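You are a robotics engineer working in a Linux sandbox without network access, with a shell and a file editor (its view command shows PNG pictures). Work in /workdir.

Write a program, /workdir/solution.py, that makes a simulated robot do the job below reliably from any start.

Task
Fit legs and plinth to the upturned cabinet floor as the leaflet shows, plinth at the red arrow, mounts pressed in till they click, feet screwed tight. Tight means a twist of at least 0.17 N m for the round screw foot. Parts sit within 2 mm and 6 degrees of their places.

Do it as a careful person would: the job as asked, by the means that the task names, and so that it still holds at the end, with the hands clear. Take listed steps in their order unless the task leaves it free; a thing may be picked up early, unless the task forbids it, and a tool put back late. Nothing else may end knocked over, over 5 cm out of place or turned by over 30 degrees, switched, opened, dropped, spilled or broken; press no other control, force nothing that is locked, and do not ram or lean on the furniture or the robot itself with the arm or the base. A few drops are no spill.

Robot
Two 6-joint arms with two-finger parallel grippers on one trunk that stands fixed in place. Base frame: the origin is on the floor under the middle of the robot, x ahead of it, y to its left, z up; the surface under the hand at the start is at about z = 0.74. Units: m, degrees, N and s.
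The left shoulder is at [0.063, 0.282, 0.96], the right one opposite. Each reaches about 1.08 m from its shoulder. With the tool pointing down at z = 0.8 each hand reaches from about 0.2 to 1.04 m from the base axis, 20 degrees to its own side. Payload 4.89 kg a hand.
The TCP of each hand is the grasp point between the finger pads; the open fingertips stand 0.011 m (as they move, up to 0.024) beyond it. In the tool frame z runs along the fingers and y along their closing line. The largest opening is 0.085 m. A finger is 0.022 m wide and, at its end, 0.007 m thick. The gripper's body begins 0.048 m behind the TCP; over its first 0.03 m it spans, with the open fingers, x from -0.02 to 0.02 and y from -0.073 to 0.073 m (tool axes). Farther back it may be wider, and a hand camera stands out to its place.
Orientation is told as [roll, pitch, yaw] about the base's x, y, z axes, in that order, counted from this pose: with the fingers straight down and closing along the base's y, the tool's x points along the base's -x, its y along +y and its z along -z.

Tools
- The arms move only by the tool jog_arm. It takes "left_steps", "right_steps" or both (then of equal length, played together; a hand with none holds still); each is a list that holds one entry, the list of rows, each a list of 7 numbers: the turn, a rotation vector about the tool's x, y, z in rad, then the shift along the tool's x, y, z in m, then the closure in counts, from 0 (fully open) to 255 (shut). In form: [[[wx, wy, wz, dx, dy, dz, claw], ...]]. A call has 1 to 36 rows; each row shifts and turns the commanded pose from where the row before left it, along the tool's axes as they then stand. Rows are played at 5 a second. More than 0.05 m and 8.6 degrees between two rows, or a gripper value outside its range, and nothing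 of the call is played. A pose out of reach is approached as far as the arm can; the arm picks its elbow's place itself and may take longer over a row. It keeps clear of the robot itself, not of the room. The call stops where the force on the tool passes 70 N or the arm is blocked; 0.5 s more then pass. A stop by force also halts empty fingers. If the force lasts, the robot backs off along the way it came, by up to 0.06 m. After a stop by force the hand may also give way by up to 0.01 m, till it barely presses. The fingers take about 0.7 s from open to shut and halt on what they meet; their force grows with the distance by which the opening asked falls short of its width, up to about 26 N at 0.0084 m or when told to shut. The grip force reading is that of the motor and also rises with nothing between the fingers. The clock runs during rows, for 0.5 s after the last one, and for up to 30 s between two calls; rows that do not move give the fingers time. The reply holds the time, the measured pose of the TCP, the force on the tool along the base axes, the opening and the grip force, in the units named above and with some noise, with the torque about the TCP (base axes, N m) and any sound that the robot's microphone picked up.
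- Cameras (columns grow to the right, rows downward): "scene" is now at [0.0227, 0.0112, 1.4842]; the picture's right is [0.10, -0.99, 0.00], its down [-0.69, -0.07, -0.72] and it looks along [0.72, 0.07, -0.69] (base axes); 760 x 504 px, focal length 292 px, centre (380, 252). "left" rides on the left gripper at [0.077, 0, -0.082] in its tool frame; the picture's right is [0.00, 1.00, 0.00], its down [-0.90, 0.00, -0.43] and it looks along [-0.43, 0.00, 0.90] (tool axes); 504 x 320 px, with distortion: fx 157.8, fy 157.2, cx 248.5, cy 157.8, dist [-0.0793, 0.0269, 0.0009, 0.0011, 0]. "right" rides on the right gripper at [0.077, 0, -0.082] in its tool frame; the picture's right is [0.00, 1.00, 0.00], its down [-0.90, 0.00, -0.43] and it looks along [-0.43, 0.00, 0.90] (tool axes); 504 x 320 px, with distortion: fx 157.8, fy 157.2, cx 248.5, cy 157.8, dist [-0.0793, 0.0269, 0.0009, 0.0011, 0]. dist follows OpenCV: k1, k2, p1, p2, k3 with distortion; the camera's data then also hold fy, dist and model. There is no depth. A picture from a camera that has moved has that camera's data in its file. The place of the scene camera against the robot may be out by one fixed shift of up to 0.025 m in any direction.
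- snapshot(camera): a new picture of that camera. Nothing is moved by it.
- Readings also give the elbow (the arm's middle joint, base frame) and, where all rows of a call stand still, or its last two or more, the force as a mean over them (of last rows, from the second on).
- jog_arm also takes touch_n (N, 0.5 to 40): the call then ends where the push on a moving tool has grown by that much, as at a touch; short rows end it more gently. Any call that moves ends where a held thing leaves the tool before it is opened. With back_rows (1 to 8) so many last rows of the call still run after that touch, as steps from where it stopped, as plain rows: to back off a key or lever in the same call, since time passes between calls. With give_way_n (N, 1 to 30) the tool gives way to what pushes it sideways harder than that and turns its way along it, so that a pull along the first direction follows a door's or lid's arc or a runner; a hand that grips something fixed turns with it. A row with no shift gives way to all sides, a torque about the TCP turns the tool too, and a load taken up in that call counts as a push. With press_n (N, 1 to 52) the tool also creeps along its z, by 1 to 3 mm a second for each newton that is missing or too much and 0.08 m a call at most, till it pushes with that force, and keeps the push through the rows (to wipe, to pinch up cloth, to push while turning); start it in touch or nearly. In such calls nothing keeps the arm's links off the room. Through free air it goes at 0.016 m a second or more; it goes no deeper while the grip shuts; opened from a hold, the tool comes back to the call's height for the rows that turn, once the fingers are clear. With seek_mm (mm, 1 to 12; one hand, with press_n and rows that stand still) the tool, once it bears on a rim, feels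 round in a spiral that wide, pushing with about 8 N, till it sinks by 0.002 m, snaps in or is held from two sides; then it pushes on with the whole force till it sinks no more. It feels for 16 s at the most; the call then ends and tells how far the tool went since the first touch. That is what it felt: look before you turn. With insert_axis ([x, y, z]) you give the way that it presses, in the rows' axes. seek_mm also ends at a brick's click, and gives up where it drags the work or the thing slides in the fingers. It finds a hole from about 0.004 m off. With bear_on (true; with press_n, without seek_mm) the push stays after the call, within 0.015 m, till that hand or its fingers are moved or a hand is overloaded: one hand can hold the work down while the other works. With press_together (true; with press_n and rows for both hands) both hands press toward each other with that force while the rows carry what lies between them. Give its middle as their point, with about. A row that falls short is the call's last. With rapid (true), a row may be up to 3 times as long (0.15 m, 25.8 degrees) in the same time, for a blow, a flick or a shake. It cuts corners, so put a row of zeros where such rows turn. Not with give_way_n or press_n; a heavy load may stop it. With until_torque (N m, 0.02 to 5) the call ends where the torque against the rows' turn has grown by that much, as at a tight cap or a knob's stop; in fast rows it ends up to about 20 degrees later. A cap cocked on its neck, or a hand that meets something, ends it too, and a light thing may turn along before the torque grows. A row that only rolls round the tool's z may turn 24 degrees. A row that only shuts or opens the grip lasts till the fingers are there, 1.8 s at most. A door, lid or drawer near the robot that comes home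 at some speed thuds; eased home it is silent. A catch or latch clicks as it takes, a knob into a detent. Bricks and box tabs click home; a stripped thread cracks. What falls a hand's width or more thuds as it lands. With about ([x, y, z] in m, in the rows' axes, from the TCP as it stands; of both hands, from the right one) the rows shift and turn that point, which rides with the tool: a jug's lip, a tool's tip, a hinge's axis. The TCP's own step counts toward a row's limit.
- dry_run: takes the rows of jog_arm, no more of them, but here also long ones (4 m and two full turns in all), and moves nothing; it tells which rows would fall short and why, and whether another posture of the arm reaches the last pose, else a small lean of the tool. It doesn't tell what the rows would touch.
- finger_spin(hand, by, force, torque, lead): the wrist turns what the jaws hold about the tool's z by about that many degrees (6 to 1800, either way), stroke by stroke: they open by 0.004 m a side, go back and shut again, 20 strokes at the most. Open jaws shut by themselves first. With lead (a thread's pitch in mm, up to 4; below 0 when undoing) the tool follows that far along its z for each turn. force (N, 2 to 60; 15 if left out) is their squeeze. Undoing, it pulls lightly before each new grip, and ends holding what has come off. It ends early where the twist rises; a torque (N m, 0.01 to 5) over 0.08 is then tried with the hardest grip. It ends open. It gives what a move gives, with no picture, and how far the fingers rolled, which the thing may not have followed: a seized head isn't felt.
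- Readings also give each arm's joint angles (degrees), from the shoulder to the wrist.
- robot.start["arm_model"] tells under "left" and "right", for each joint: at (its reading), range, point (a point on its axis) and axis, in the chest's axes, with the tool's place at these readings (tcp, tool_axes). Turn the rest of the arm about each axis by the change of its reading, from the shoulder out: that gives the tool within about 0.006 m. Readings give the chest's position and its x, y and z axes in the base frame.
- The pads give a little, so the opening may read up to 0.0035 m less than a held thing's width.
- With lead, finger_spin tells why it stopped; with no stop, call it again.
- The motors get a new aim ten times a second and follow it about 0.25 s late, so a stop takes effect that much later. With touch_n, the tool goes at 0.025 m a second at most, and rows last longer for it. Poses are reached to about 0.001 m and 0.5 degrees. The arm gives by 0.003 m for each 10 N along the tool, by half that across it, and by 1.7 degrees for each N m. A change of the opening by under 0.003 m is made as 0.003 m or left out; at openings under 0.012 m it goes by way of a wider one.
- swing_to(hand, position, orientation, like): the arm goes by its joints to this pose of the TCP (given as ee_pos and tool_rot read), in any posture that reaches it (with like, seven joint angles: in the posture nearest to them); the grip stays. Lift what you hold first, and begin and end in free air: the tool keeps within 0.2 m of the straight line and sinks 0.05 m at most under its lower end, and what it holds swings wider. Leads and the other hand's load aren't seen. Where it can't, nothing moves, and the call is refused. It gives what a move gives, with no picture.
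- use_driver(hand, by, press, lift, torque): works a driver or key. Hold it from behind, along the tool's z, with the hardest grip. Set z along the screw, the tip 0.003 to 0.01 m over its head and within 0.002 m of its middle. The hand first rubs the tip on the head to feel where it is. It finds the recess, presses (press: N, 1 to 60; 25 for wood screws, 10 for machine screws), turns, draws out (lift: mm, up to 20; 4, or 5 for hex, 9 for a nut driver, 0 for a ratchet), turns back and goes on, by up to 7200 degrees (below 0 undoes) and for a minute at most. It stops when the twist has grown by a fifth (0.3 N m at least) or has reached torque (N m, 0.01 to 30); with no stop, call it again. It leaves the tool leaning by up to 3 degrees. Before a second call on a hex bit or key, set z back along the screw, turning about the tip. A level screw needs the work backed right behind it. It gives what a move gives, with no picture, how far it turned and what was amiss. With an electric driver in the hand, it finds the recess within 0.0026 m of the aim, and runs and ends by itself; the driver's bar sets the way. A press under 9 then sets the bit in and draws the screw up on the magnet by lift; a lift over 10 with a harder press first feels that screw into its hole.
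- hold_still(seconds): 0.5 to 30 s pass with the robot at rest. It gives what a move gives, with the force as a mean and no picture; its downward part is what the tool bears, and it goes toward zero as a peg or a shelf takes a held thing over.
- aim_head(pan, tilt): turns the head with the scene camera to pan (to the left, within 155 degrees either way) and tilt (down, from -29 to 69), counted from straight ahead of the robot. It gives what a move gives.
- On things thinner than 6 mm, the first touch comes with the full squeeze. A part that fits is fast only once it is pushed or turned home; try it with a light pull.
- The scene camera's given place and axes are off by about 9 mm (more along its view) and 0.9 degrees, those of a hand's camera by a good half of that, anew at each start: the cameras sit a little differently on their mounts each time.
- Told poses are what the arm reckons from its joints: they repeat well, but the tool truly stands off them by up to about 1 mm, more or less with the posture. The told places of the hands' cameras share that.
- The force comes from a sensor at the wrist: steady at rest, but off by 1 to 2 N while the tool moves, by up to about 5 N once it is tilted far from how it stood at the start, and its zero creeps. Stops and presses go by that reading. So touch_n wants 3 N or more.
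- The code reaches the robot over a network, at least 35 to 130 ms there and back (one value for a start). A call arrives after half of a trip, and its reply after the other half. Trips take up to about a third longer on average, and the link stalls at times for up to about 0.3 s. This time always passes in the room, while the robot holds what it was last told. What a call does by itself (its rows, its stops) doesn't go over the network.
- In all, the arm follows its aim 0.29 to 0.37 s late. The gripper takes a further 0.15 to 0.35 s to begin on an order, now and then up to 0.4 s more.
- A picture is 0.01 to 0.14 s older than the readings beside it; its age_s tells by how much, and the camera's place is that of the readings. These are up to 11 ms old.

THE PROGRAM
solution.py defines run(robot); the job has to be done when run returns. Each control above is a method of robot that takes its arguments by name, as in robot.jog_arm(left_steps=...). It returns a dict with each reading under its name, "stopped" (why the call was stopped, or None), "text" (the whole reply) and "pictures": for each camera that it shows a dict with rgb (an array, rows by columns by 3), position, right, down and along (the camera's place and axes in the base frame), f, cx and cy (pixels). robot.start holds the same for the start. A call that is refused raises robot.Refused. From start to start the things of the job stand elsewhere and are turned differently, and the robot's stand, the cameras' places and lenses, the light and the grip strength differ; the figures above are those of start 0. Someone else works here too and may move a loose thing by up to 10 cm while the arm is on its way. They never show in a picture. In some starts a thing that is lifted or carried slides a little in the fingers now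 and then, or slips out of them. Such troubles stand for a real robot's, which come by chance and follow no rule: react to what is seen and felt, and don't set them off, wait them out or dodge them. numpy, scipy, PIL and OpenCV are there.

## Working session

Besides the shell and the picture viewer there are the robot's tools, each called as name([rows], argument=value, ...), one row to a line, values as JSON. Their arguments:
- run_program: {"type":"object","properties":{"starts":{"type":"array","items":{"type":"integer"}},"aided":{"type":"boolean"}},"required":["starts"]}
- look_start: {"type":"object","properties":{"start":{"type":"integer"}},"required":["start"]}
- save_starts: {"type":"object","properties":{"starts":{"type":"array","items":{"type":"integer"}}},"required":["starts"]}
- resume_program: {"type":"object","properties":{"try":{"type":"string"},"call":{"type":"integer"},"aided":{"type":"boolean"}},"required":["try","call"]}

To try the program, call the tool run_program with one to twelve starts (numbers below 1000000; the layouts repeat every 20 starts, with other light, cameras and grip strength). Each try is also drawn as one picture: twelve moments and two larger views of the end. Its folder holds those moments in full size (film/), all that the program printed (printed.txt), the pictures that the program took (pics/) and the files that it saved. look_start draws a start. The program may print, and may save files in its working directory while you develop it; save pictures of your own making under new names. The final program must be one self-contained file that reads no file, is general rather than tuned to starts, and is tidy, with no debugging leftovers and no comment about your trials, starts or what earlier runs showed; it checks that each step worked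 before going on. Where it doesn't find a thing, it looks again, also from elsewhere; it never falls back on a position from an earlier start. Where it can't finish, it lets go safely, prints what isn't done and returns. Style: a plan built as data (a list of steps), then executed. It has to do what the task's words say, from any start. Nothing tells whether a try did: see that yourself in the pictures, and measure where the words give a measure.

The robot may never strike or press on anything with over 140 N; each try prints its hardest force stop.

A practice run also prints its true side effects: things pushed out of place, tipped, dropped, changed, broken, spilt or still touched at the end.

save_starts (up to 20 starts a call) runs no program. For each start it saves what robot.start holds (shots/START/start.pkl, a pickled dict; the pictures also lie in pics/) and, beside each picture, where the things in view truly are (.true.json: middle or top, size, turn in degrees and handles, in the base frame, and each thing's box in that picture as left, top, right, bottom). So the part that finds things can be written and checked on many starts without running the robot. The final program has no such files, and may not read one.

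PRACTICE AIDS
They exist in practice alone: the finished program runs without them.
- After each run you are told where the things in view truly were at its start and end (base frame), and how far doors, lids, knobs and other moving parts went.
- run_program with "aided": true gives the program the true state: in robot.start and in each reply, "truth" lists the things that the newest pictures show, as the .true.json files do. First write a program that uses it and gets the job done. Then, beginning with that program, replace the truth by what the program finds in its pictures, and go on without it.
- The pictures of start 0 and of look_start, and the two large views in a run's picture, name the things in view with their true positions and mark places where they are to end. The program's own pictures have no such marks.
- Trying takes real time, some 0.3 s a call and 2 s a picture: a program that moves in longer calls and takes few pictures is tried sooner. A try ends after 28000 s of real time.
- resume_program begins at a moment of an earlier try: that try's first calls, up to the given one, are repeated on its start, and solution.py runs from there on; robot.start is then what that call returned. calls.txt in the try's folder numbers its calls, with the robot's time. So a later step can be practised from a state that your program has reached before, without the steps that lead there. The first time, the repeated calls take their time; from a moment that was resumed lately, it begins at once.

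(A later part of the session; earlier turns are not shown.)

```bash
cd /workdir; ls; wc -l dev/*.py solution.py; cat dev/m7_job.py
```

```text
all.txt
data
dev
dev_014
dev_018
dev_019
dev_023
dev_024
pics
runs
shots
solution.py
start0
    69 dev/base0.py
     5 dev/build.py
    50 dev/cal0.py
    15 dev/col0.py
   147 dev/debug.py
   118 dev/dims.py
    52 dev/exp.py
    24 dev/floor0.py
    81 dev/lib.py
    12 dev/look.py
    93 dev/m0_head.py
   214 dev/m1_shapes.py
   434 dev/m2_vision.py
   164 dev/m3_find.py
   208 dev/m4_arm.py
   140 dev/m5_bench.py
   168 dev/m6_grasps.py
   599 dev/m7_job.py
    39 dev/m8_plan.py
    12 dev/mont.py
     4 dev/sub.py
   125 dev/survey_solution.py
    12 dev/t1.py
    13 dev/t2.py
    17 dev/t_blob.py
    18 dev/t_cal.py
     9 dev/t_det.py
    15 dev/t_drop.py
    19 dev/t_grip0.py
    15 dev/t_ortho.py
    36 dev/t_plan.py
    23 dev/t_sift.py
     9 dev/t_stock.py
     7 dev/t_stock2.py
     8 dev/t_stock3.py
    19 dev/t_tray.py
    14 dev/x_drop.py
    23 dev/x_seek.py
     2 dev/x_small.py
  2212 solution.py
  5244 total

# --------------------------------------------------------------------- job

FLOOR_LOOKS = [(0, -25), (-60, -15), (-100, 0), (-20, 10), (55, 0)]
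SIDE_LOOKS = [(-0.1, 0.26, 0, 5), (-0.03, 0.26, 35, -25), (0.14, 0.31, 0, -5),
              (0.14, 0.45, -25, -12), (-0.06, 0.44, -35, -25), (-0.1, 0.42, 0, 10)]
HOVER = 0.05
FINE = (3, 2, 2, 1.5, 1)
NUDGES = [(0, 0), (0, 1), (0, -1), (2.3, 0), (-2.3, 0), (0, 2.2), (0, -2.2)]
WEIGHTS = {PLINTH: 3.2, VENT: 1.0}
PASSING_COST = 3.5
THREAD_PITCH = 2 * MM
TWIST = 0.3

# The part that was last let go on its seat, with the tool's pose at that time (in the floor's frame) and the width held.
Placed = collections.namedtuple("Placed", "arm part seat tool width")


class Job:
    """The skills that the plan is made of."""

    def __init__(self, robot, plan):
        self.robot, self.plan = robot, plan
        self.arms = [Arm(robot, side) for side in ("left", "right")]
        self.bench = self.placed = None
        self.doubts, self.mistakes = [], []
        self.rng, self.setbacks = np.random.default_rng(0), 0

    # ---- finding things

    def sight_floor(self):
        """The floor's rough pose, from the head camera."""
        for pan in (None, 0, 25, -25):
            if pan is not None:
                for arm in self.arms:
                    arm.line(lifted(arm.aim, max(1.05 - arm.aim[2, 3], 0)), touch_n=9)
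                    arm.line(shift(0.45, 0.5 * arm.sign, 1.05) @ DOWN)
                self.robot.aim_head(pan=pan, tilt=45)
            score, floor = find_floor(View(self.robot.snapshot(camera="scene")["pictures"]["scene"]))
            if score > 0.75:
                return floor
        raise Trouble("the cabinet floor is not to be seen")

    def floor_views(self, arm, spin=0):
        self.bench.engage(arm)
        return [view for yaw, pitch in FLOOR_LOOKS
                for view in self.bench.look_at(arm, self.bench.floor.pose[:3, 3], yaw + spin, pitch, 0.24)]

    def side_views(self, arm, spin=0):
        return [view for x, y, yaw, pitch in SIDE_LOOKS
                for view in self.bench.look_at(arm, self.bench.floor.pose[:3, 3] + (x, y * arm.sign, 0), yaw + spin, pitch, 0.29)]

    def take_stock(self):
        """Finds the floor, calibrates the hand cameras on its holes, and finds the trays, the leaflet and the parts."""
        bench = self.bench = Bench(self.arms, self.sight_floor())
        views = {}
        for arm in self.arms:
            shots = self.floor_views(arm, 15 * self.setbacks)
            arm.offset, floor, count = calibrate(shots, bench.floor.pose)
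            if count < 16:
                raise Trouble("the floor's holes are not to be seen")
            if not views or apart(floor, bench.floor.pose)[0] > 8 * MM:
                bench.move_floor(placed(floor, np.r_[floor[:2, 3], FLOOR_Z]))
            arm.white, arm.bias = white_of(shots, floor), arm.bias + (floor - bench.floor.pose)[:3, 3]
            views[arm] = [View(v.picture, arm.offset, arm.white, v.hands, shift(*-arm.bias)) for v in shots] + self.side_views(arm)
        x, y = bench.floor.pose[:2, 3]
        bench.boards = [find_board(LEAFLET, sum(views.values(), []), shift(x + 0.22, y, TABLE_Z), 0.12)]
        for arm in self.arms:
            trays = [find_board(t, views[arm], shift(x, y + 0.31 * arm.sign, TABLE_Z + 9 * MM), 0.09) for t in TRAYS]
            bench.boards.append(max(trays, key=lambda t: t.score))
        self.update([(views[arm], (x + 0.02, y + 0.32 * arm.sign), (0.35, 0.34)) for arm in self.arms])

    def held(self):
        return [Part(arm.part.shape, arm.pose @ arm.grip) for arm in self.arms if arm.part]

    def missing(self):
        """The shapes of the parts that the plan needs and that are not accounted for."""
        have = [p.shape for p in (*self.bench.loose, *self.bench.fitted, *self.held())]
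        return [step.shape for step in self.plan for _ in step.seats[have.count(step.shape):]]

    def update(self, regions):
        """Brings the loose parts up to date in regions given as (views, centre, reach)."""
        bench = self.bench
        for (views, centre, reach), part in itertools.product(regions, list(bench.loose)):
            near = best_views(views, part.middle, 4)
            if part in bench.loose and len(near) > 1 and (np.abs(part.middle[:2] - centre) < reach).all():
                if best_fit(part.shape, [part.pose], near, bench.things(part)).score < 0.7 * min(part.score, 0.45):
                    bench.loose.remove(part)
        doubtful = [p for p in bench.loose if p.merit < SURE or p.tries.total() > 2]
        bench.loose = [p for p in bench.loose if p not in doubtful]
        for thorough in (True,) if len(self.missing()) < 6 else (False, True):
            wanted, known = self.missing(), bench.things()
            candidates = [p for region in regions for p in likely_parts(wanted, *region, known, thorough)]
            for part, mistake in itertools.product(candidates, self.mistakes):
                if part.shape is mistake.shape and norm(part.middle - mistake.middle) < 0.025:
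                    part.score *= 0.8
            bench.loose += sift(doubtful + candidates, wanted, known)

    def search(self, point):
        """Looks over the surroundings of a point for parts that have moved."""
        arm = self.arms[0] if point[1] > 0 else self.arms[1]
        self.bench.engage(arm)
        arm.fingers(OPEN)
        views = [view for yaw, pitch in ((-60, -20), (0, -28), (0, 5), (60, -20))
                 for view in self.bench.look_at(arm, np.r_[point[:2], FLOOR_Z], yaw, pitch, 0.27)]
        self.update([(views, point[:2], (0.2, 0.2))])

    def survey(self):
        """Looks over the whole bench again, from new sides."""
        regions, spin = [], self.rng.uniform(-30, 30)
        for arm in self.arms:
            arm.fingers(OPEN)
            regions.append((self.floor_views(arm, spin) + self.side_views(arm, spin),
                            self.bench.floor.pose[:2, 3] + (0.02, 0.32 * arm.sign), (0.38, 0.36)))
        self.update(regions)

    def follow_floor(self, views, rough):
        """Brings the floor's pose up to date from views that show it near a rough pose; returns whether they do."""
        others = self.bench.fitted + self.held()
        seen = refine(FLOOR, rough, views, others, (5, 4, 3, 2, 1.5, 1), (4, 4, 0.1, 0.05, 0.05, 1.5))
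        if match(FLOOR, seen, views, others) < 0.36:
            return False
        self.bench.move_floor(shift(*seen[:2, 3], FLOOR_Z) @ turn("z", heading(seen)))
        return True

    def close_views(self, arm, part, yaws):
        """Up to two views of a part from close by."""
        self.bench.engage(arm)
        views = []
        for yaw in yaws:
            if len(views) < 2:
                views += self.bench.look_at(arm, part.middle, yaw, -18, 0.16 + 0.7 * part.shape.radius)
        return views

    def inspect(self, arm, part):
        """Measures a loose part from close by; returns the views."""
        bench, shape = self.bench, part.shape
        views = self.close_views(arm, part, np.add((-45, 45, 0, 90, -90), self.rng.uniform(-25, 25) * bool(self.setbacks)))
        if views:
            others = bench.things(part)
            poses = twins(shape, part.pose) + ([] if shape in LONG else guesses(shape, part.middle, views, others))
            seen = second_thought(best_fit(shape, poses, views, others), views, others)
            seen = levelled(seen, views, others) if shape is FOOT else seen
            if seen.score > 0.6 * min(part.score, 0.5):
                part.pose, part.score = seen.pose, seen.score
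                return views
        bench.loose.remove(part)
        self.mistakes.append(part)
        raise Trouble(f"the {shape.name} is not where it seemed to be")

    def gauge(self, arm):
        """Measures how the part sits in the fingers, with the other hand's camera and the hand's own."""
        bench, watcher, shape, error = self.bench, self.bench.other(arm), arm.part.shape, np.zeros(3)
        bench.engage(arm)
        for shows, post in itertools.islice(lookouts(bench, arm, watcher), self.setbacks, self.setbacks + 6):
            shows = min(shows, shows[::-1], key=lambda poses: apart(arm.aim, poses[0])[1])
            if bench.route(arm, shows[0]):
                bench.travel(arm, shows[0])
                if bench.route(watcher, post):
                    break
        else:
            raise Trouble(f"there is no room to look at the {shape.name} in the fingers")
        watcher.fingers(OPEN)
        bench.travel(watcher, post)
        views = [arm.look(arm), watcher.look(arm, error)]
        for quarter in (shows[1:7], shows[7:]):
            arm.play(quarter, rapid=True)
            views.append(watcher.look(arm, error))
        bench.park(watcher)
        slack = (6, 1, 6, 0.1, 12, 8) if shape in LONG else (6, 2, 6, 4, 12, 8)
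        seen = best_fit(shape, [arm.grip, *slips(shape, arm.grip, views[1::2])], views, (), slack)
        if seen.score < 0.15:
            raise Trouble(f"the {shape.name} cannot be made out in the fingers")
        arm.grip = seen.pose

    # ---- taking hold

    def seat_pose(self, seat):
        return self.bench.floor.pose @ shift(*np.multiply(seat, MM))

    def places(self, arm, part, step, seat):
        """The options for bringing a part to its seat: by the grasp that the arm has on it, or else by every grasp."""
        grasps = GRASPS[step.shape]
        tools, widths = (inv(arm.grip)[None], np.array([arm.gap])) if arm.part is part else (grasps.tools, grasps.widths)
        return place_options(self.bench, arm, part, self.seat_pose(seat), step.entry * MM + HOVER, tools, widths)

    def choose(self, step, seats):
        """Pairs the loose parts with the open seats; returns the easiest pair and the arm that fetches its part.

        A part that lies on the floor goes first, as it may be in the way of the others.
        """
        bench, own = self.bench, GRASPS[step.shape].costs
        parts = [p for p in bench.loose if p.shape is step.shape]
        parts = [p for p in parts if bench.floor.distance(p.middle) < p.shape.radius][:1 if self.setbacks < 4 else 0] or parts
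        picks = [[pick_options(bench, arm, part).costs + own for arm in self.arms] for part in parts]
        places = [[self.places(arm, parts[0], step, seat).costs for arm in self.arms] for seat in seats]
        costs = np.array([[[min((pick[k] + place[k]).min(), pick[k].min() + min((place[1 - k] + own).min(), 30) + PASSING_COST, 99.0)
                            for k in (0, 1)] for place in places] for pick in picks])
        costs += self.jitter(costs.shape)
        costs += [[[0.5 * abs(p.middle[1] - arm.aim[1, 3] / 2 - 0.15 * arm.sign) + 20 * max(-p.middle[1] * arm.sign - 0.15, 0)
                    + 2 * p.tries[arm] for arm in self.arms]] for p in parts]
        i, j = min(zip(*linear_sum_assignment(costs.min(2))), key=lambda pair: costs[pair].min())
        return parts[i], seats[j], self.arms[costs[i, j].argmin()]

    def best_grasp(self, arm, part, step, seat):
        """Which grasp to take a loose part by, the tool's pose for it and the opening."""
        grasps, other = GRASPS[part.shape], self.bench.other(arm)
        picks = pick_options(self.bench, arm, part)
        costs = picks.costs + grasps.costs + self.jitter(len(grasps.costs))
        if np.isinf(costs).all():
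            raise Trouble(f"the {part.shape.name} cannot be got at")
        direct, onward = costs + self.places(arm, part, step, seat).costs, self.places(other, part, step, seat).costs
        best = direct.argmin() if np.isfinite(direct).any() else costs.argmin()
        if direct.min() > costs.min() + (onward + grasps.costs).min() + PASSING_COST:
            found = passing(self.bench, part.shape, arm, list(zip(grasps.tools, grasps.widths)), costs, other, onward)
            best = found[0] if found else best
        return best, picks.tools[best], picks.gaps[best]

    def take(self, arm, tool, width, leeway=LEEWAY):
        """From the standoff, goes in to the tool pose and shuts the fingers on that width, or else backs out."""
        opening, arm.width = arm.gap, width
        arm.trim(backed(tool, STANDOFF))
        if arm.push(tool[:3, 2] * STANDOFF, 7) < 3 * MM:
            arm.fingers(0)
            if -LEEWAY < arm.gap - width < leeway:
                return
            arm.fingers(opening)
        self.bench.misses.append(tool)
        arm.line(backed(tool, STANDOFF))
        raise Trouble("the fingers did not get round the part")

    def fetch(self, step, seats):
        """Picks up a part for one of the seats; returns the arm that holds it and that seat."""
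        bench, shape = self.bench, step.shape
        if not any(p.shape is shape for p in bench.loose):
            self.survey()
            if not any(p.shape is shape for p in bench.loose):
                raise Trouble(f"no {shape.name} is to be found")
        part, seat, arm = self.choose(step, seats)
        part.tries[arm] += 1
        self.doubts = [part.middle]
        arm.fingers(OPEN)
        views = self.inspect(arm, part)
        grasp, tool, gap = self.best_grasp(arm, part, step, seat)
        bench.travel(arm, backed(tool, STANDOFF))
        view, others, unladen = arm.look(), bench.things(part), arm.force[2]
        seen = refine(shape, part.pose, [*views, view], others, FINE, (3, 3, 3, 1, 1, 4))
        if match(shape, seen, [view], others) < 0.4 * min(part.score, 0.5):
            raise Trouble(f"the {shape.name} is no longer where it was")
        tool, part.pose = seen @ inv(part.pose) @ tool, seen
        arm.fingers(gap)
        held, width = inv(GRASPS[shape].tools[grasp]), GRASPS[shape].widths[grasp]
        self.take(arm, tool, width, 0.015 if self.setbacks > 2 else LEEWAY)
        bench.loose.remove(part)
        arm.part, arm.grip = part, min(shape.alike(held), key=lambda grip: apart(arm.pose @ grip, seen)[1])
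        if (aside := bench.sidestep(part)).any():
            arm.push(aside, 8)
        arm.push(UP * 0.04, 15)
< truncated lines 314-368 >
...ge(arm)
            direct, other = self.places(arm, arm.part, step, seat), self.bench.other(arm)
            if direct.costs[0] > PASSING_COST:
                onward = self.places(other, arm.part, step, seat).costs
                if direct.costs[0] > (onward + GRASPS[step.shape].costs).min() + PASSING_COST and self.hand_over(arm, onward):
                    arm = other
                    continue
            if np.isinf(direct.costs[0]):
                break
            self.bench.travel(arm, lifted(direct.tools[0], step.entry * MM + HOVER))
            return arm, direct.tools[0] @ arm.grip
        self.put_down(arm)
        raise Trouble(f"the {step.shape.name} has to be taken another way")

    def sight_seat(self, arm, step, goal):
        """The part's goal, corrected by where the hand's camera sees the floor and the thing that takes the part."""
        bench, view, before = self.bench, arm.look(), self.bench.floor.pose
        if not self.follow_floor([view], before) and not self.setbacks:
            raise Trouble("the floor is no longer where it was")
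        goal = bench.floor.pose @ inv(before) @ goal
        host = min((p for p in bench.things() if p.shape is step.host), key=lambda p: norm(p.middle - goal[:3, 3]))
        others = bench.things(host) + self.held()
        seen = refine(host.shape, host.pose, [view], others, FINE, SLACK[host.shape])
        move = seen @ inv(host.pose) if match(host.shape, seen, [view], others) > 0.25 else np.eye(4)
        entry = apply(move, goal[:3, 3] + UP * step.entry * MM / 2)
        return goal, placed(turn("z", heading(move)) @ goal, np.r_[entry[:2], goal[2, 3]])

    def insert(self, arm, step, target):
        """Pushes the part down onto its seat; where it bears on the rim, it feels for the way in or tries beside it."""
        def depth():
            return step.entry * MM - (arm.pose @ arm.grip - target)[2, 3]

        def lower(force):
            arm.push(-UP * (way - depth() + (4 + 0.7 * force) * MM), force, 1.4 * MM)

        def home(margin):
            return arm.heard.count("snap") > clicks if step.click else way - margin < depth() < way + 4.5 * MM

        way, clicks = (step.entry - step.thread) * MM, arm.heard.count("snap")
        if step.wide:
            arm.line(shift(*target[:3, 1] * -step.wide * MM) @ arm.aim)
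        for nudge in NUDGES[:1 if step.feel else None]:
            arm.trim(lifted(target, (step.entry + 5) * MM) @ shift(*np.multiply(nudge, MM)) @ inv(arm.grip))
            lower(8 if step.feel else 4)
            for rim in (4 * MM, way / 2):
                if step.feel and depth() < rim and not home(0):
                    arm.play([arm.aim] * 2, press_n=9, seek_mm=5, insert_axis=list(map(float, -UP @ arm.aim[:3, :3])))
                if (0 if step.feel else 4 * MM) < depth() < way + 4.5 * MM and not home(2 * MM):
                    lower(step.force)
            if home(8 * MM if step.exact else way / 2):
                return
            entered = depth() > way / 2
            arm.push(UP * (depth() + 15 * MM), 14)
            if entered:
                break
        self.doubts.append(target[:3, 3])
        raise Trouble(f"the {step.shape.name} does not go in")

    def place(self, step, seats):
        """Brings a part onto one of the seats and lets go of it."""
        arm = next((a for a in self.arms if a.part), None)
        if arm:
            seat = min(seats, key=lambda s: self.places(arm, arm.part, step, s).costs[0])
        else:
            arm, seat = self.fetch(step, seats)
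        arm, goal = self.carry(arm, step, seat)
        goal, target = self.sight_seat(arm, step, goal)
        if arm.askew:
            raise Trouble(f"the {step.shape.name} has shifted in the fingers")
        self.insert(arm, step, target)
        self.bench.fitted.append(Part(step.shape, lifted(goal, step.thread * MM)))
        self.placed = Placed(arm, self.bench.fitted[-1], seat, inv(self.bench.floor.pose) @ arm.pose, arm.gap)
        self.let_go(arm)

    def confirm(self, step, arm, part, seat):
        """Checks that a part sits on its seat or on the thread above it; one that does not counts as loose again."""
        bench, home = self.bench, placed(part.pose, self.seat_pose(seat)[:3, 3])
        poses = [lifted(home, height * MM) for height in range(0, step.thread + 1, 4)]
        for again in (False, True):
            views = self.close_views(arm, part, (-45, 45, 0, 90, -90)) if again else [arm.look()]
            seen = best_fit(part.shape, poses, views, bench.things(part), (2, 2, 3, 2, 2, 3))
            nearest = lifted(home, np.clip((seen.pose - home)[2, 3], 0, step.thread * MM))
            distance, degrees = apart(seen.pose, nearest)
            if seen.score > (0.2 if again else 0.3) and distance < 3.5 * MM and degrees < 5:
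                part.pose = nearest if apart(part.pose, nearest)[0] > 3 * MM else part.pose
                return
        bench.fitted.remove(part)
        bench.loose.append(Part(part.shape, seen.pose, 0.35))
        self.placed = None
        raise Trouble(f"the {part.shape.name} does not sit right")

    def true_up(self):
        """Measures the plinth against the floor, and shifts it onto its seat by the part that was fitted last."""
        bench, arm = self.bench, self.placed.arm
        plinth = next(p for p in bench.fitted if p.shape is PLINTH)
        for attempt in range(4):
            arm.fingers(OPEN)
            views = self.floor_views(arm)
            if not (views and self.follow_floor(views, bench.floor.pose)):
                raise Trouble("the floor is no longer where it was")
            seen = best_fit(PLINTH, [plinth.pose], views, bench.things(plinth), (3, 3, 0.2, 1.5, 0.1, 1))
            error = max(apart(seen.pose, plinth.pose)[0], norm(seen.middle - plinth.middle))
            if error < 0.9 * MM or attempt == 3:
                break
            tool = bench.floor.pose @ self.placed.tool
            goal = plinth.pose @ inv(seen.pose) @ tool
            arm.fingers(self.placed.width + SPARE)
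            bench.travel(arm, backed(tool, STANDOFF))
            self.take(arm, tool, self.placed.width)
            arm.line(goal, MM)
            self.placed = self.placed._replace(tool=inv(bench.floor.pose) @ goal)
            self.let_go(arm)
        if error > 2 * MM:
            print(f"the plinth stays {error / MM:.1f} mm off its place")

    def stroke(self, arm, at, span, free):
        """Turns the gripped foot by span degrees, slowly after the first free ones, or till it bears the full twist.

        at gives the tool's pose for an angle. Returns how far it turned.
        """
        turned = 0.0
        while turned < span:
            pace, end = (arm.turning_pace(), min(span, free)) if turned < free else (3, span)
            angles = np.linspace(turned, end, int((end - turned) / pace) + 2)[1:]
            stopped = arm.play([lifted(at(a), -min(a / 20, 1) * MM) for a in angles], until_torque=0.16, rapid=pace > 8)
            turned = (heading(at(0) @ inv(arm.pose)) + 10) % 360 - 10 if stopped else end
            if stopped and "torque" not in stopped:
                raise Trouble(f"the foot is blocked: {stopped}")
            give = -UP * MM
            for _ in range(14 if stopped else 0):
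                arm.settle()
                if arm.twist(self.placed.part.middle) > TWIST:
                    return turned
                turned, give = turned + 1.5, give + (arm.force - np.clip(arm.force, -3, 3)) * 0.1 * MM
                arm.play([shift(*give) @ at(turned)])
        return turned

    def screw(self, step, foot, seat):
        """Screws a foot down its thread, stroke by stroke, till it is tight."""
        def height():
            return (foot.pose - self.seat_pose(seat))[2, 3]

        def at(degrees, sinking=1):
            sunk = min(THREAD_PITCH * degrees / 360 * sinking, height())
            return lifted(foot.pose, -sunk) @ turn("z", -degrees) @ grasp

        bench, grasps, home = self.bench, GRASPS[FOOT], lifted(foot.pose, -height())
        options = [place_options(bench, arm, foot, home, step.thread * MM, grasps.tools, grasps.widths) for arm in self.arms]
        costs = np.array([o.costs + grasps.costs + norm(arm.pose[:3, 3] - foot.middle) for arm, o in zip(self.arms, options)])
        k, best = np.unravel_index((costs + self.jitter(costs.shape)).argmin(), costs.shape)
        if np.isinf(costs[k, best]):
            raise Trouble("the foot cannot be got at")
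        arm, grasp, gap = self.arms[k], inv(home) @ options[k].tools[best], options[k].gaps[best]
        ring = np.array(FOOT.alike(home)) @ grasp
        span = strokes(arm, ring, bench.effort(arm, ring, gap, step.thread * MM, foot))[0]
        bench.engage(arm)
        arm.fingers(gap)
        bench.travel(arm, backed(at(0), STANDOFF))
        self.follow_floor([arm.look()], bench.floor.pose)
        self.take(arm, at(0), grasps.widths[best])
        try:
            while not arm.askew and height() > -5 * MM:
                turned = self.stroke(arm, at, span, 360 * height() / THREAD_PITCH - 110)
                foot.pose, held = lifted(foot.pose, -THREAD_PITCH * turned / 360), arm.twist(foot.middle)
                arm.fingers(gap)
                if turned < span or held - arm.twist(foot.middle) > 0.75 * TWIST:
                    arm.settle()
                    if held - arm.twist(foot.middle) > 0.75 * TWIST and height() < 2.5 * MM:
                        foot.pose = lifted(foot.pose, -height())
                        return
                    break
                self.listen()
                arm.play([at(a, 0) for a in np.linspace(turned, 0, int(turned / arm.turning_pace()) + 2)[1:]], rapid=True)
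                arm.fingers(0)
            raise Trouble("the foot does not come tight")
        finally:
            self.let_go(arm, gap)

    def sprung(self):
        """Whether a mount was heard to spring out, and not to click in again."""
        return any("pop" in arm.heard.split("snap")[-1] for arm in self.arms)

    def listen(self):
        if self.sprung():
            raise Trouble("a mount has sprung out")

    def fit(self, step, seats):
        """Fits one part of a step; returns the seat that it filled."""
        if not self.placed:
            self.place(step, seats)
        arm, part, seat = self.placed[:3]
        if not step.click:
            self.confirm(step, arm, part, seat)
        if step.exact:
            self.true_up()
        if step.thread:
            self.screw(step, part, seat)
        self.listen()
        self.placed = None
        return seat

    # ---- setbacks

    def jitter(self, shape):
        """Random costs that grow with the setbacks, so that another way gets its turn."""
        return self.rng.uniform(0, 0.4 * self.setbacks, shape)

    def press_mounts(self):
        """Presses down on what stands on each site, the latest first, till the mount that sprang out clicks in again."""
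        bench, arms = self.bench, [arm for arm in self.arms if not arm.part]
        sites = sorted((p for p in bench.fitted if p.shape is MOUNT), key=lambda p: norm(p.middle - bench.fitted[-1].middle))
        for mount in sites:
            top = max((p for p in bench.fitted if norm((p.pose - mount.pose)[:2, 3]) < 5 * MM), key=lambda p: p.bounds[1][2])
            gap, spot = 0.026 if top is mount else 0.01, shift(*mount.pose[:2, 3], top.bounds[1][2] + 0.02)
            tools = np.array([spot @ turn("z", yaw) @ turn("y", -lean) @ DOWN @ shift(z=-fingertip(gap))
                              for yaw in (-30, 0, 30) for lean in range(0, 45, 5)])
            costs = np.array([bench.effort(arm, lifted(tools, -0.025), gap, 0.025, top) if top is not mount else
                              bench.effort(arm, tools, gap) for arm in arms])
            k, best = np.unravel_index(costs.argmin(), costs.shape)
            if np.isfinite(costs[k, best]):
                arm, clicks = arms[k], arms[k].heard.count("snap")
                bench.engage(arm)
                arm.fingers(gap)
                bench.travel(arm, tools[best])
                arm.push(-UP * 0.05, self.plan[0].force, 1.4 * MM)
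                arm.line(tools[best])
                if arm.heard.count("snap") > clicks:
                    break
        for arm in self.arms:
            arm.heard = ""

    def recover(self):
        """Gets the hands clear after a setback, looks for what has moved or was dropped, and presses a sprung mount in."""
        bench = self.bench
        for arm in self.arms:
            arm.settle()
            if arm.lost_at is not None:
                self.doubts, arm.lost_at = [*self.doubts, arm.lost_at], None
            if arm.pose[2, 3] < SAFE_Z + 0.03:
                arm.push(UP * 0.03, 15)
        holder = next((arm for arm in self.arms if arm.part), None)
        arm = bench.other(holder) if holder else min(self.arms, key=lambda a: norm(a.pose[:3, 3] - bench.floor.middle))
        arm.fingers(OPEN)
        views = self.floor_views(arm, self.rng.uniform(-20, 20))
        if views and not self.follow_floor(views, bench.floor.pose):
            self.follow_floor(views, find_board(FLOOR, views, bench.floor.pose, 0.12).pose)
        if holder and self.setbacks % 3 == 0:
            self.put_down(holder)
        if self.doubts and not self.held():
            before = list(bench.loose)
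            while self.doubts:
                point = self.doubts.pop()
                self.doubts = [p for p in self.doubts if norm((p - point)[:2]) > 0.08]
                self.search(point)
            if self.missing() or self.setbacks % 4 == 0 or any(p.merit < SURE and p not in before for p in bench.loose):
                self.survey()
        if self.sprung():
            self.press_mounts()

    def persist(self, action, *arguments):
        """Carries an action out, recovering from setbacks a number of times."""
        for self.setbacks in range(14):
            try:
                if self.setbacks and self.bench:
                    self.recover()
                return action(*arguments)
            except (Trouble, ValueError, self.robot.Refused) as trouble:
                print(f"setback: {trouble}")
        raise Trouble("too many setbacks")

    def review(self):
        """Takes a last look, and names the fitted parts that are not to be seen on their seats."""
        bench, arm = self.bench, self.arms[self.setbacks % 2]
        arm.fingers(OPEN)
        views = self.floor_views(arm)
        for part in bench.fitted:
            if match(part.shape, part.pose, views, bench.things(part)) < 0.1:
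                print(f"a {part.shape.name} is no longer to be seen on its seat")

    def stand_back(self):
        """Lays down whatever is still held and takes the hands clear."""
        for arm in self.arms:
            if arm.part:
                self.put_down(arm)
        for arm in self.arms:
            self.bench.park(arm)
```

```bash
cd /workdir; sed -n 255,325p dev/m7_job.py
```

```text
        arm.part, arm.grip = part, min(shape.alike(held), key=lambda grip: apart(arm.pose @ grip, seen)[1])
        if (aside := bench.sidestep(part)).any():
            arm.push(aside, 8)
        arm.push(UP * 0.04, 15)
        arm.settle()
        if unladen - arm.force[2] > WEIGHTS.get(shape, 0.4) + 1.8:
            arm.line(tool, 5 * MM, touch_n=15)
            bench.loose.append(part)
            self.let_go(arm, gap)
            raise Trouble(f"the {shape.name} is caught in something")
        self.doubts = []
        return arm, seat

    def hand_over(self, giver, take_costs):
        """Passes the part to the other hand; returns whether there was a way to."""
        bench, part = self.bench, giver.part
        taker, grasps = bench.other(giver), GRASPS[part.shape]
        if not (found := passing(bench, part.shape, giver, [(inv(giver.grip), giver.gap)], [0], taker, take_costs)):
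            return False
        grasp, width = grasps.tools[found[1]], grasps.widths[found[1]]
        bench.travel(giver, found[2] @ inv(giver.grip))
        taker.fingers(width + SPARE)
        bench.travel(taker, backed(giver.pose @ giver.grip @ grasp, STANDOFF))
        giver.settle()
        self.take(taker, giver.pose @ giver.grip @ grasp, width)
        taker.part, taker.grip = part, inv(grasp)
        self.let_go(giver)
        return True

    def let_go(self, arm, gap=None):
        arm.fingers(gap or arm.gap + SPARE)
        arm.push(-arm.aim[:3, 2] * STANDOFF, 12)

    def put_down(self, arm):
        """Lays what the arm holds on a free spot of the bench."""
        bench, (x, y) = self.bench, self.bench.floor.pose[:2, 3]
        tools = np.array([shift(x + dx, y + dy * arm.sign, 1) @ turn("z", yaw) @ DOWN for dx, dy, yaw in
                          itertools.product(np.linspace(-0.08, 0.12, 6), np.linspace(0, 0.48, 13), (-90, -45, 0, 45, 90))])
        middles, radii = arm.balls(arm.inverse(tools)[0], arm.gap, True)
        tools[:, 2, 3] -= (middles[..., 2] - radii).min(1) - FLOOR_Z - 0.025
        q, reached = arm.inverse(tools)
        room = np.where(reached & arm.inverse(lifted(tools, 0.08))[1], bench.clearance(*arm.balls(q, arm.gap, True), bench.things()), -1)
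        tool = tools[(room - 0.01 * np.abs(np.abs(tools[:, 1, 3] - y) - 0.3)).argmax()]
        bench.engage(arm)
        bench.travel(arm, lifted(tool, 0.08))
        arm.push(-UP * 0.13, 5, 3 * MM)
        self.doubts.append(arm.pose[:3, 3])
        arm.fingers(arm.gap + 2 * SPARE)
        arm.line(lifted(tool, 0.08))

    # ---- fitting

    def carry(self, arm, step, seat):
        """Brings the part above its seat, through the other hand if need be; returns the arm and the part's goal."""
        for passes in range(3):
            if arm.askew:
                break
            if step.gauge or passes or self.setbacks:
                self.gauge(arm)
            direct, other = self.places(arm, arm.part, step, seat), self.bench.other(arm)
            if direct.costs[0] > PASSING_COST:
                onward = self.places(other, arm.part, step, seat).costs
                if direct.costs[0] > (onward + GRASPS[step.shape].costs).min() + PASSING_COST and self.hand_over(arm, onward):
                    arm = other
                    continue
            if np.isinf(direct.costs[0]):
                break
            self.bench.travel(arm, lifted(direct.tools[0], step.entry * MM + HOVER))
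            return arm, direct.tools[0] @ arm.grip
        self.put_down(arm)
        raise Trouble(f"the {step.shape.name} has to be taken another way")
```

```bash
cd /workdir; cat dev/m4_arm.py dev/m8_plan.py; cat /tmp/a.py; cat /tmp/b.py
```

```text
# -------------------------------------------------------------------- arms

OPEN = 0.085
EMPTY = 0.007
LEEWAY = 0.0045
CAMERA = np.array([0.077, 0, -0.082])
DOWN = np.diag([-1.0, 1, -1, 1])


@functools.lru_cache(None)
def hand_balls(gap):
    """Balls (x, y, z, radius) in the tool frame that fill the fingers, the gripper and its camera."""
    half, tip = gap / 2 / MM, fingertip(gap) / MM
    finger = [(x, half + 3.5, tip - z, 3.5) for x in (-7.8, -2.6, 2.6, 7.8) for z in (3.2, 8, 13, 18)]
    finger += [(x, half + 6.5, tip - z, 6.5) for x in (-5.5, 5.5) for z in (24, 32)]
    finger += [(x, half + 15, tip - 44, 13) for x in (-4, 4)]
    finger += [(x, (half + 15) * (1 - f) + 45 * f, (tip - 44) * (1 - f) - 80 * f, 16) for x in (-4, 4) for f in (0.4, 0.9)]
    finger += [(-7, 18, -63, 15), (7, 18, -63, 15), (0, 22, -95, 32), (88, 12, -102, 23), (-45, 12, -98, 19), (-45, 12, -122, 19)]
    balls = np.vstack([finger, np.multiply(finger, (1, -1, 1, 1)), [
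        (0, 0, -68, 20), (0, 0, -100, 39), (0, 0, -135, 42), (0, 0, -175, 45),
        (58, 0, -120, 18)]])
    return balls * MM


class Balls:
    """An obstacle made of balls."""

    def __init__(self, middles, radii):
        self.middles, self.radii = middles, radii
        self.bounds = (middles - radii[:, None]).min(0), (middles + radii[:, None]).max(0)

    def distance(self, points):
        return (cdist(points, self.middles) - self.radii).min(1)


def rotations(axis, angles):
    return Rotation.from_rotvec(np.outer(angles, axis)).as_matrix()


def swing(axis, a, b):
    """The angles about an axis from directions a to directions b."""
    return np.arctan2(np.cross(a, b) @ axis, (a * b).sum(-1) - (a @ axis) * (b @ axis))


class Arm:
    """One arm: its kinematics, its readings, its plain moves and its camera."""

    def __init__(self, robot, side):
        self.robot, self.side, self.sign = robot, side, 1 if side == "left" else -1
        model, chest, joints = robot.start["arm_model"][side], robot.start["chest position"], [0, 1, 3, 4, 5, 6]
        self.at, self.limits = np.radians(model["at"])[joints], np.radians(model["range"])[joints]
        self.limits += np.radians([(5, -5), (5, -5), (8, -12), (8, -8), (200, -20), (4, -4)])
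        self.points, self.axes = np.add(model["point"], chest)[joints], unit(np.array(model["axis"])[joints])
        self.rest = np.eye(4)
        self.rest[:3, :3] = Rotation.from_matrix(np.transpose(model["tool_axes"])).as_matrix()
        self.rest[:3, 3] = np.add(model["tcp"], chest)
        self.hand_length = (self.rest[:3, 3] - self.points[4]) @ self.rest[:3, 2]
        self.offset, self.white, self.bias = np.zeros(6), np.ones(3), np.zeros(3)
        self.claw, self.width, self.heard = 0, 0.0, ""
        self.part = self.grip = self.lost_at = None
        self.read(robot.start)
        self.aim = self.pose

    def forward(self, q):
        """Tool poses for rows of joint angles, with the places of the joints."""
        R, t, joints = np.eye(3)[None], np.zeros((len(q), 3)), []
        for point, axis, angles in zip(self.points, self.axes, (q - self.at).T):
            joints.append(R @ point + t)
            R = R @ rotations(axis, angles)
            t = joints[-1] - R @ point
        tools = np.tile(np.eye(4), (len(q), 1, 1))
        tools[:, :3, :3], tools[:, :3, 3] = R, t
        return tools @ self.rest, np.stack(joints, 1)

    def inverse(self, tools):
        """Joint angles for tool poses, in the posture of the start, and which of the poses are within reach."""
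        P, A, (x0, _, z0, tcp) = self.points, self.axes, self.rest[:3].T

        def undo(axis, angles, *vectors):
            return [(rotations(axis, -angles) @ v[..., None])[..., 0] for v in vectors]

        def flat(v):
            return v - np.multiply.outer(v @ A[1], A[1])

        wrist0 = tcp - self.hand_length * z0
        x, z, wrist = tools[:, :3, 0], tools[:, :3, 2], tools[:, :3, 3] - self.hand_length * tools[:, :3, 2] - P[0]
        aside = (wrist0 - P[0]) @ A[1]
        ahead = np.sqrt(np.maximum(norm(wrist[:, :2], axis=1) ** 2 - aside ** 2, 0))
        pan = swing(A[0], np.outer(ahead, unit(flat(wrist0 - P[0]) * (1, 1, 0))) + aside * A[1], wrist)
        x, z, wrist = undo(A[0], pan, x, z, wrist)
        link = unit(np.cross(A[1], z)) * np.sign(np.cross(A[1], z0) @ A[4])
        span = flat(wrist + P[0] - (wrist0 - P[4]) @ A[4] * link - P[1])
        upper, fore = flat(P[2] - P[1]), flat(P[3] - P[2])
        cosine = ((span ** 2).sum(1) - upper @ upper - fore @ fore) / (2 * norm(upper) * norm(fore))
        elbow = np.sign(swing(A[1], upper, fore)) * np.arccos(np.clip(cosine, -1, 1)) - swing(A[1], upper, fore)
        lift = swing(A[1], upper + rotations(A[1], elbow) @ fore, span)
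        pitch = swing(A[1], A[4], link)
        x, z = undo(A[1], pitch, x, z)
        yaw = swing(A[4], z0, z)
        roll = swing(A[5], x0, *undo(A[4], yaw, x))
        q = self.at + np.column_stack([pan, lift, elbow * (A[2] @ A[1]), (pitch - lift - elbow) * (A[3] @ A[1]), yaw, roll])
        middle = self.limits.mean(1)
        q = (q - middle + np.pi) % (2 * np.pi) + middle - np.pi
        return q, ((q > self.limits[:, 0]) & (q < self.limits[:, 1])).all(1)

    def balls(self, q, gaps, loaded=False):
        """For rows of joint angles: the middles of balls that fill the hand, wrist and forearm, and their radii.

        With loaded, points on the part that the hand holds come along.
        """
        tools, joints = self.forward(q)
        hand = np.array([hand_balls(round(gap, 3)) for gap in np.broadcast_to(gaps, len(q))])
        if loaded and self.part:
            load = apply(self.grip, self.part.shape.points[::len(self.part.shape.points) // 90 + 1])
            hand = np.concatenate([hand, np.tile(np.pad(load, ((0, 0), (0, 1))), (len(q), 1, 1))], 1)
        wrist = tools[:, :3, 3] - self.hand_length * tools[:, :3, 2]
        links = [a + (b - a) * f for a, b, fractions in (
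            (wrist, joints[:, 4], (0, 0.5, 1, 1.15)), (joints[:, 4], joints[:, 3], (0.4, 0.8, 1.1)),
            (joints[:, 3], joints[:, 2], (0.15, 0.3, 0.45, 0.6))) for f in fractions]
        middles = hand[..., :3] @ tools[:, :3, :3].transpose(0, 2, 1) + tools[:, None, :3, 3]
        return np.concatenate([middles, np.stack(links, 1)], 1), np.r_[hand[0, :, 3], np.full(len(links), 0.058)]

    def body(self):
        """The arm as it stands, with what it holds."""
        middles, radii = self.balls(self.inverse(self.pose[None])[0], self.gap, True)
        return Balls(middles[0], radii)

    @property
    def askew(self):
        """Whether the fingers are not shut on the width that they were meant to hold."""
        return abs(self.gap - self.width) > LEEWAY

    def read(self, reply):
        def value(name):
            return np.array(reply[f"{self.side}_{name}"], float)

        turned = twist(Rotation.from_euler("xyz", value("tool_rot"), True).as_rotvec())
        self.pose = placed(turned @ DOWN, value("ee_pos") - self.bias)
        self.force, self.torque, self.gap = value("contact_force"), value("torque"), float(value("finger_gap"))
        self.heard += str(reply.get("heard", ""))
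        return reply

    def play(self, poses, **options):
        """Moves the tool through poses that lie a row apart; returns why it was stopped, if it was."""
        steps = [inv(a) @ b for a, b in zip([self.aim, *poses], poses)]
        rows = [[*map(float, rotvec_of(step)), *map(float, step[:3, 3]), self.claw] for step in steps]
        for first in range(0, len(rows), 36):
            reply = self.read(self.robot.jog_arm(**{f"{self.side}_steps": [rows[first:first + 36]]}, **options))
            self.aim = self.pose if reply["stopped"] or "press_n" in options else poses[min(first + 36, len(rows)) - 1]
            if self.part and (self.gap < EMPTY or "left the tool" in str(reply["stopped"])):
                self.settle(1.5)
                raise Trouble(f"something fell from the {self.part.shape.name}")
            if reply["stopped"]:
                return reply["stopped"]
        return None

    def line(self, goal, stride=0.02, **options):
        """Moves the tool straight to a pose, by at most stride in a row."""
        distance, degrees = apart(self.aim, goal)
        count = int(max(distance / stride, degrees / 5)) + 1
        return self.play([between(self.aim, goal, (k + 1) / count) for k in range(count)], **options)

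    def push(self, way, force, stride=5 * MM):
        """Shifts the tool until it meets that force; returns how far it fell short."""
        goal = shift(*way) @ self.aim
        return (goal - self.pose)[:3, 3] @ unit(way) if self.line(goal, stride, touch_n=force) else 0.0

    def trim(self, goal, tolerance=0.3 * MM):
        """Brings the tool to within tolerance (and as many degrees as mm) of a pose close by, in free air."""
        for _ in range(4):
            if apart(self.pose, self.aim)[0] > 2 * MM:
                self.settle()
            distance, degrees = apart(self.pose, goal)
            if max(distance, degrees * MM) < tolerance:
                return
            self.aim = self.pose
            if self.line(goal, 5 * MM, touch_n=9):
                break
        if apart(self.pose, goal)[0] > tolerance + 2 * MM:
            raise Trouble("the arm did not get to its place")

    def turning_pace(self):
        """The degrees in a row by which the tool can be turned about an upright line."""
        return 18 if angle(self.aim[:3, 2], -UP) < 4 else 8

    def twist(self, axis):
        """The torque on the tool about the upright line through that point."""
        return (self.torque + np.cross(self.pose[:3, 3] - axis, self.force))[2]

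    def settle(self, seconds=0.5):
        """Takes readings at rest, and notes where a part was lost."""
        self.read(self.robot.hold_still(seconds=seconds))
        if self.part and self.gap < EMPTY:
            name, self.part, self.lost_at = self.part.shape.name, None, self.pose[:3, 3]
            raise Trouble(f"the {name} slipped out of the fingers")

    def fingers(self, gap):
        """Opens the fingers to about that gap, letting go, or shuts them for a gap of 0."""
        self.claw, self.part = int(np.interp(gap, (0, OPEN), (255, 0))), None
        self.play([self.aim])

    def look(self, holder=None, error=None):
        """A view from the hand's camera; with a holder, it is set in the tool frame of that arm."""
        (holder or self).settle()
        picture = self.robot.snapshot(camera=self.side)["pictures"][self.side]
        hands = [(shift(*self.bias) @ arm.pose, arm.gap) for arm in {self, holder or self}]
        frame = (inv(holder.pose) if holder else np.eye(4)) @ shift(*-self.bias)
        return View(picture, self.offset, self.white, hands, frame, error)

# -------------------------------------------------------------------- plan

# A step fits parts of one shape to seats (mm, in the floor's frame). The part meets its host entry mm above the
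# seat and is pushed down with force N. It may have pegs to feel for their holes with, have to click, have to be
# screwed down the last thread mm, have to pass the catches wide mm farther out, or have play to be taken out (exact).
# All but the plinth fit so closely that they are gauged in the fingers first.
Step = collections.namedtuple("Step", "shape seats host entry force gauge feel click thread wide exact", defaults=(True, 0, 0, 0, 0, 0))

PLAN = [
    Step(MOUNT, [(x, y, 1.2) for x, y in SITES], FLOOR, entry=11, force=38, feel=True, click=True),
    Step(LEG, [(x, y, 27.3) for x, y in SITES], MOUNT, entry=19, force=12, feel=True),
    Step(CATCH, [(x, y, 49.6) for x, y in SITES[:2]], LEG, entry=39, force=8),
    Step(FOOT, [(x, y, 89.3) for x, y in SITES], LEG, entry=23, force=10, feel=True, thread=12),
    Step(PLINTH, [(0, -126, 0)], FLOOR, entry=22, force=12, gauge=False, wide=3.5, exact=True),
    Step(VENT, [(0, -126, 54)], PLINTH, entry=53, force=12, exact=True),
]

# How far (mm and degrees) a host may stand off its place.
SLACK = {FLOOR: (2, 2, 0.1, 0.05, 0.05, 0.5), MOUNT: (1.5, 1.5, 0.2, 0.2, 0.2, 1.5), LEG: (1.5, 1.5, 0.2, 1, 1, 2),
         PLINTH: (2, 2, 0.2, 0.5, 0.5, 0.5)}


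def run(robot):
    job, todo = Job(robot, PLAN), [(step, list(step.seats)) for step in PLAN]
    try:
        job.persist(job.take_stock)
        for step, seats in todo:
            while seats:
                seats.remove(job.persist(job.fit, step, seats))
                print(f"{step.shape.name} fitted")
        job.persist(job.review)
    except Trouble as trouble:
        print(f"stopped: {trouble}; not fitted:", ", ".join(f"{len(seats)} x {step.shape.name}" for step, seats in todo if seats))
    if job.bench:
        try:
            job.persist(job.stand_back)
        except Trouble:
            print("the hands could not be taken clear")
from lib import *
O=pickle.load(open('/tmp/slides.pkl','rb'))
part=int(sys.argv[1]); res=[]
for o in O[part::2]:
    sh=SH[o['shape']]; grip=o['grip']; run=o['run']
    g=rebuild(run,o['gview']); 
    m=dict(o['sview']); Ti=inv(o['tool']); m['pose']=Ti@m['pose']; m['frame']=Ti@m['frame']; s=rebuild(run,m)
    slack=(2,1,2,.1,2,.1)
    A=refine(sh,grip,[g],(),(2,2,1.5),slack)
    e=visible(sh,grip,g,())[0]
    def px(P,Q): return norm(g.project(apply(P,sh.points[e]))-g.project(apply(Q,sh.points[e])),axis=1).mean()
    t=time.time()
    C=[refine(sh,shift(x*MM,0,z*MM)@A,[s],(),(3,2,1.5),slack) for x,z in [(0,0),(0,4),(0,8),(0,13),(5,0),(10,0),(5,5),(10,8),(-6,0)]]
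    sc=[match(sh,c,[s]) for c in C]; k=int(np.argmax(sc))
    res.append(dict(run=run,call=o['call'],shape=o['shape'],err=None if o['err'] is None else -o['err']@o['tool'][:3,:3]*1e3,g=match(sh,A,[g]),still=match(sh,A,[s]),sc=sc,d0=px(A,C[0]),d=px(A,C[k]),move=(apply(C[k],sh.middle)-apply(A,sh.middle))*1e3,n=len(e),t=time.time()-t))
pickle.dump(res,open(f'/tmp/res{part}.pkl','wb'))
from lib import *
R=pickle.load(open('/tmp/res0.pkl','rb'))+pickle.load(open('/tmp/res1.pkl','rb'))
for r in sorted(R,key=lambda r:-r['d']):
    if r['d']>1.2 or (r['err'] is not None and norm(r['err'])>3.5):
        print(r['run'][:3],r['run'][-3:],r['call'],r['shape'],'true',r['err'],'move',r['move'],'px %.1f %.1f'%(r['d'],r['d0']),'g %.2f still %.2f first %.2f best %.2f'%(r['g'],r['still'],r['sc'][0],max(r['sc'])),r['n'])
print(np.percentile([r['d'] for r in R],[50,75,90]),np.mean([r['t'] for r in R]))
```

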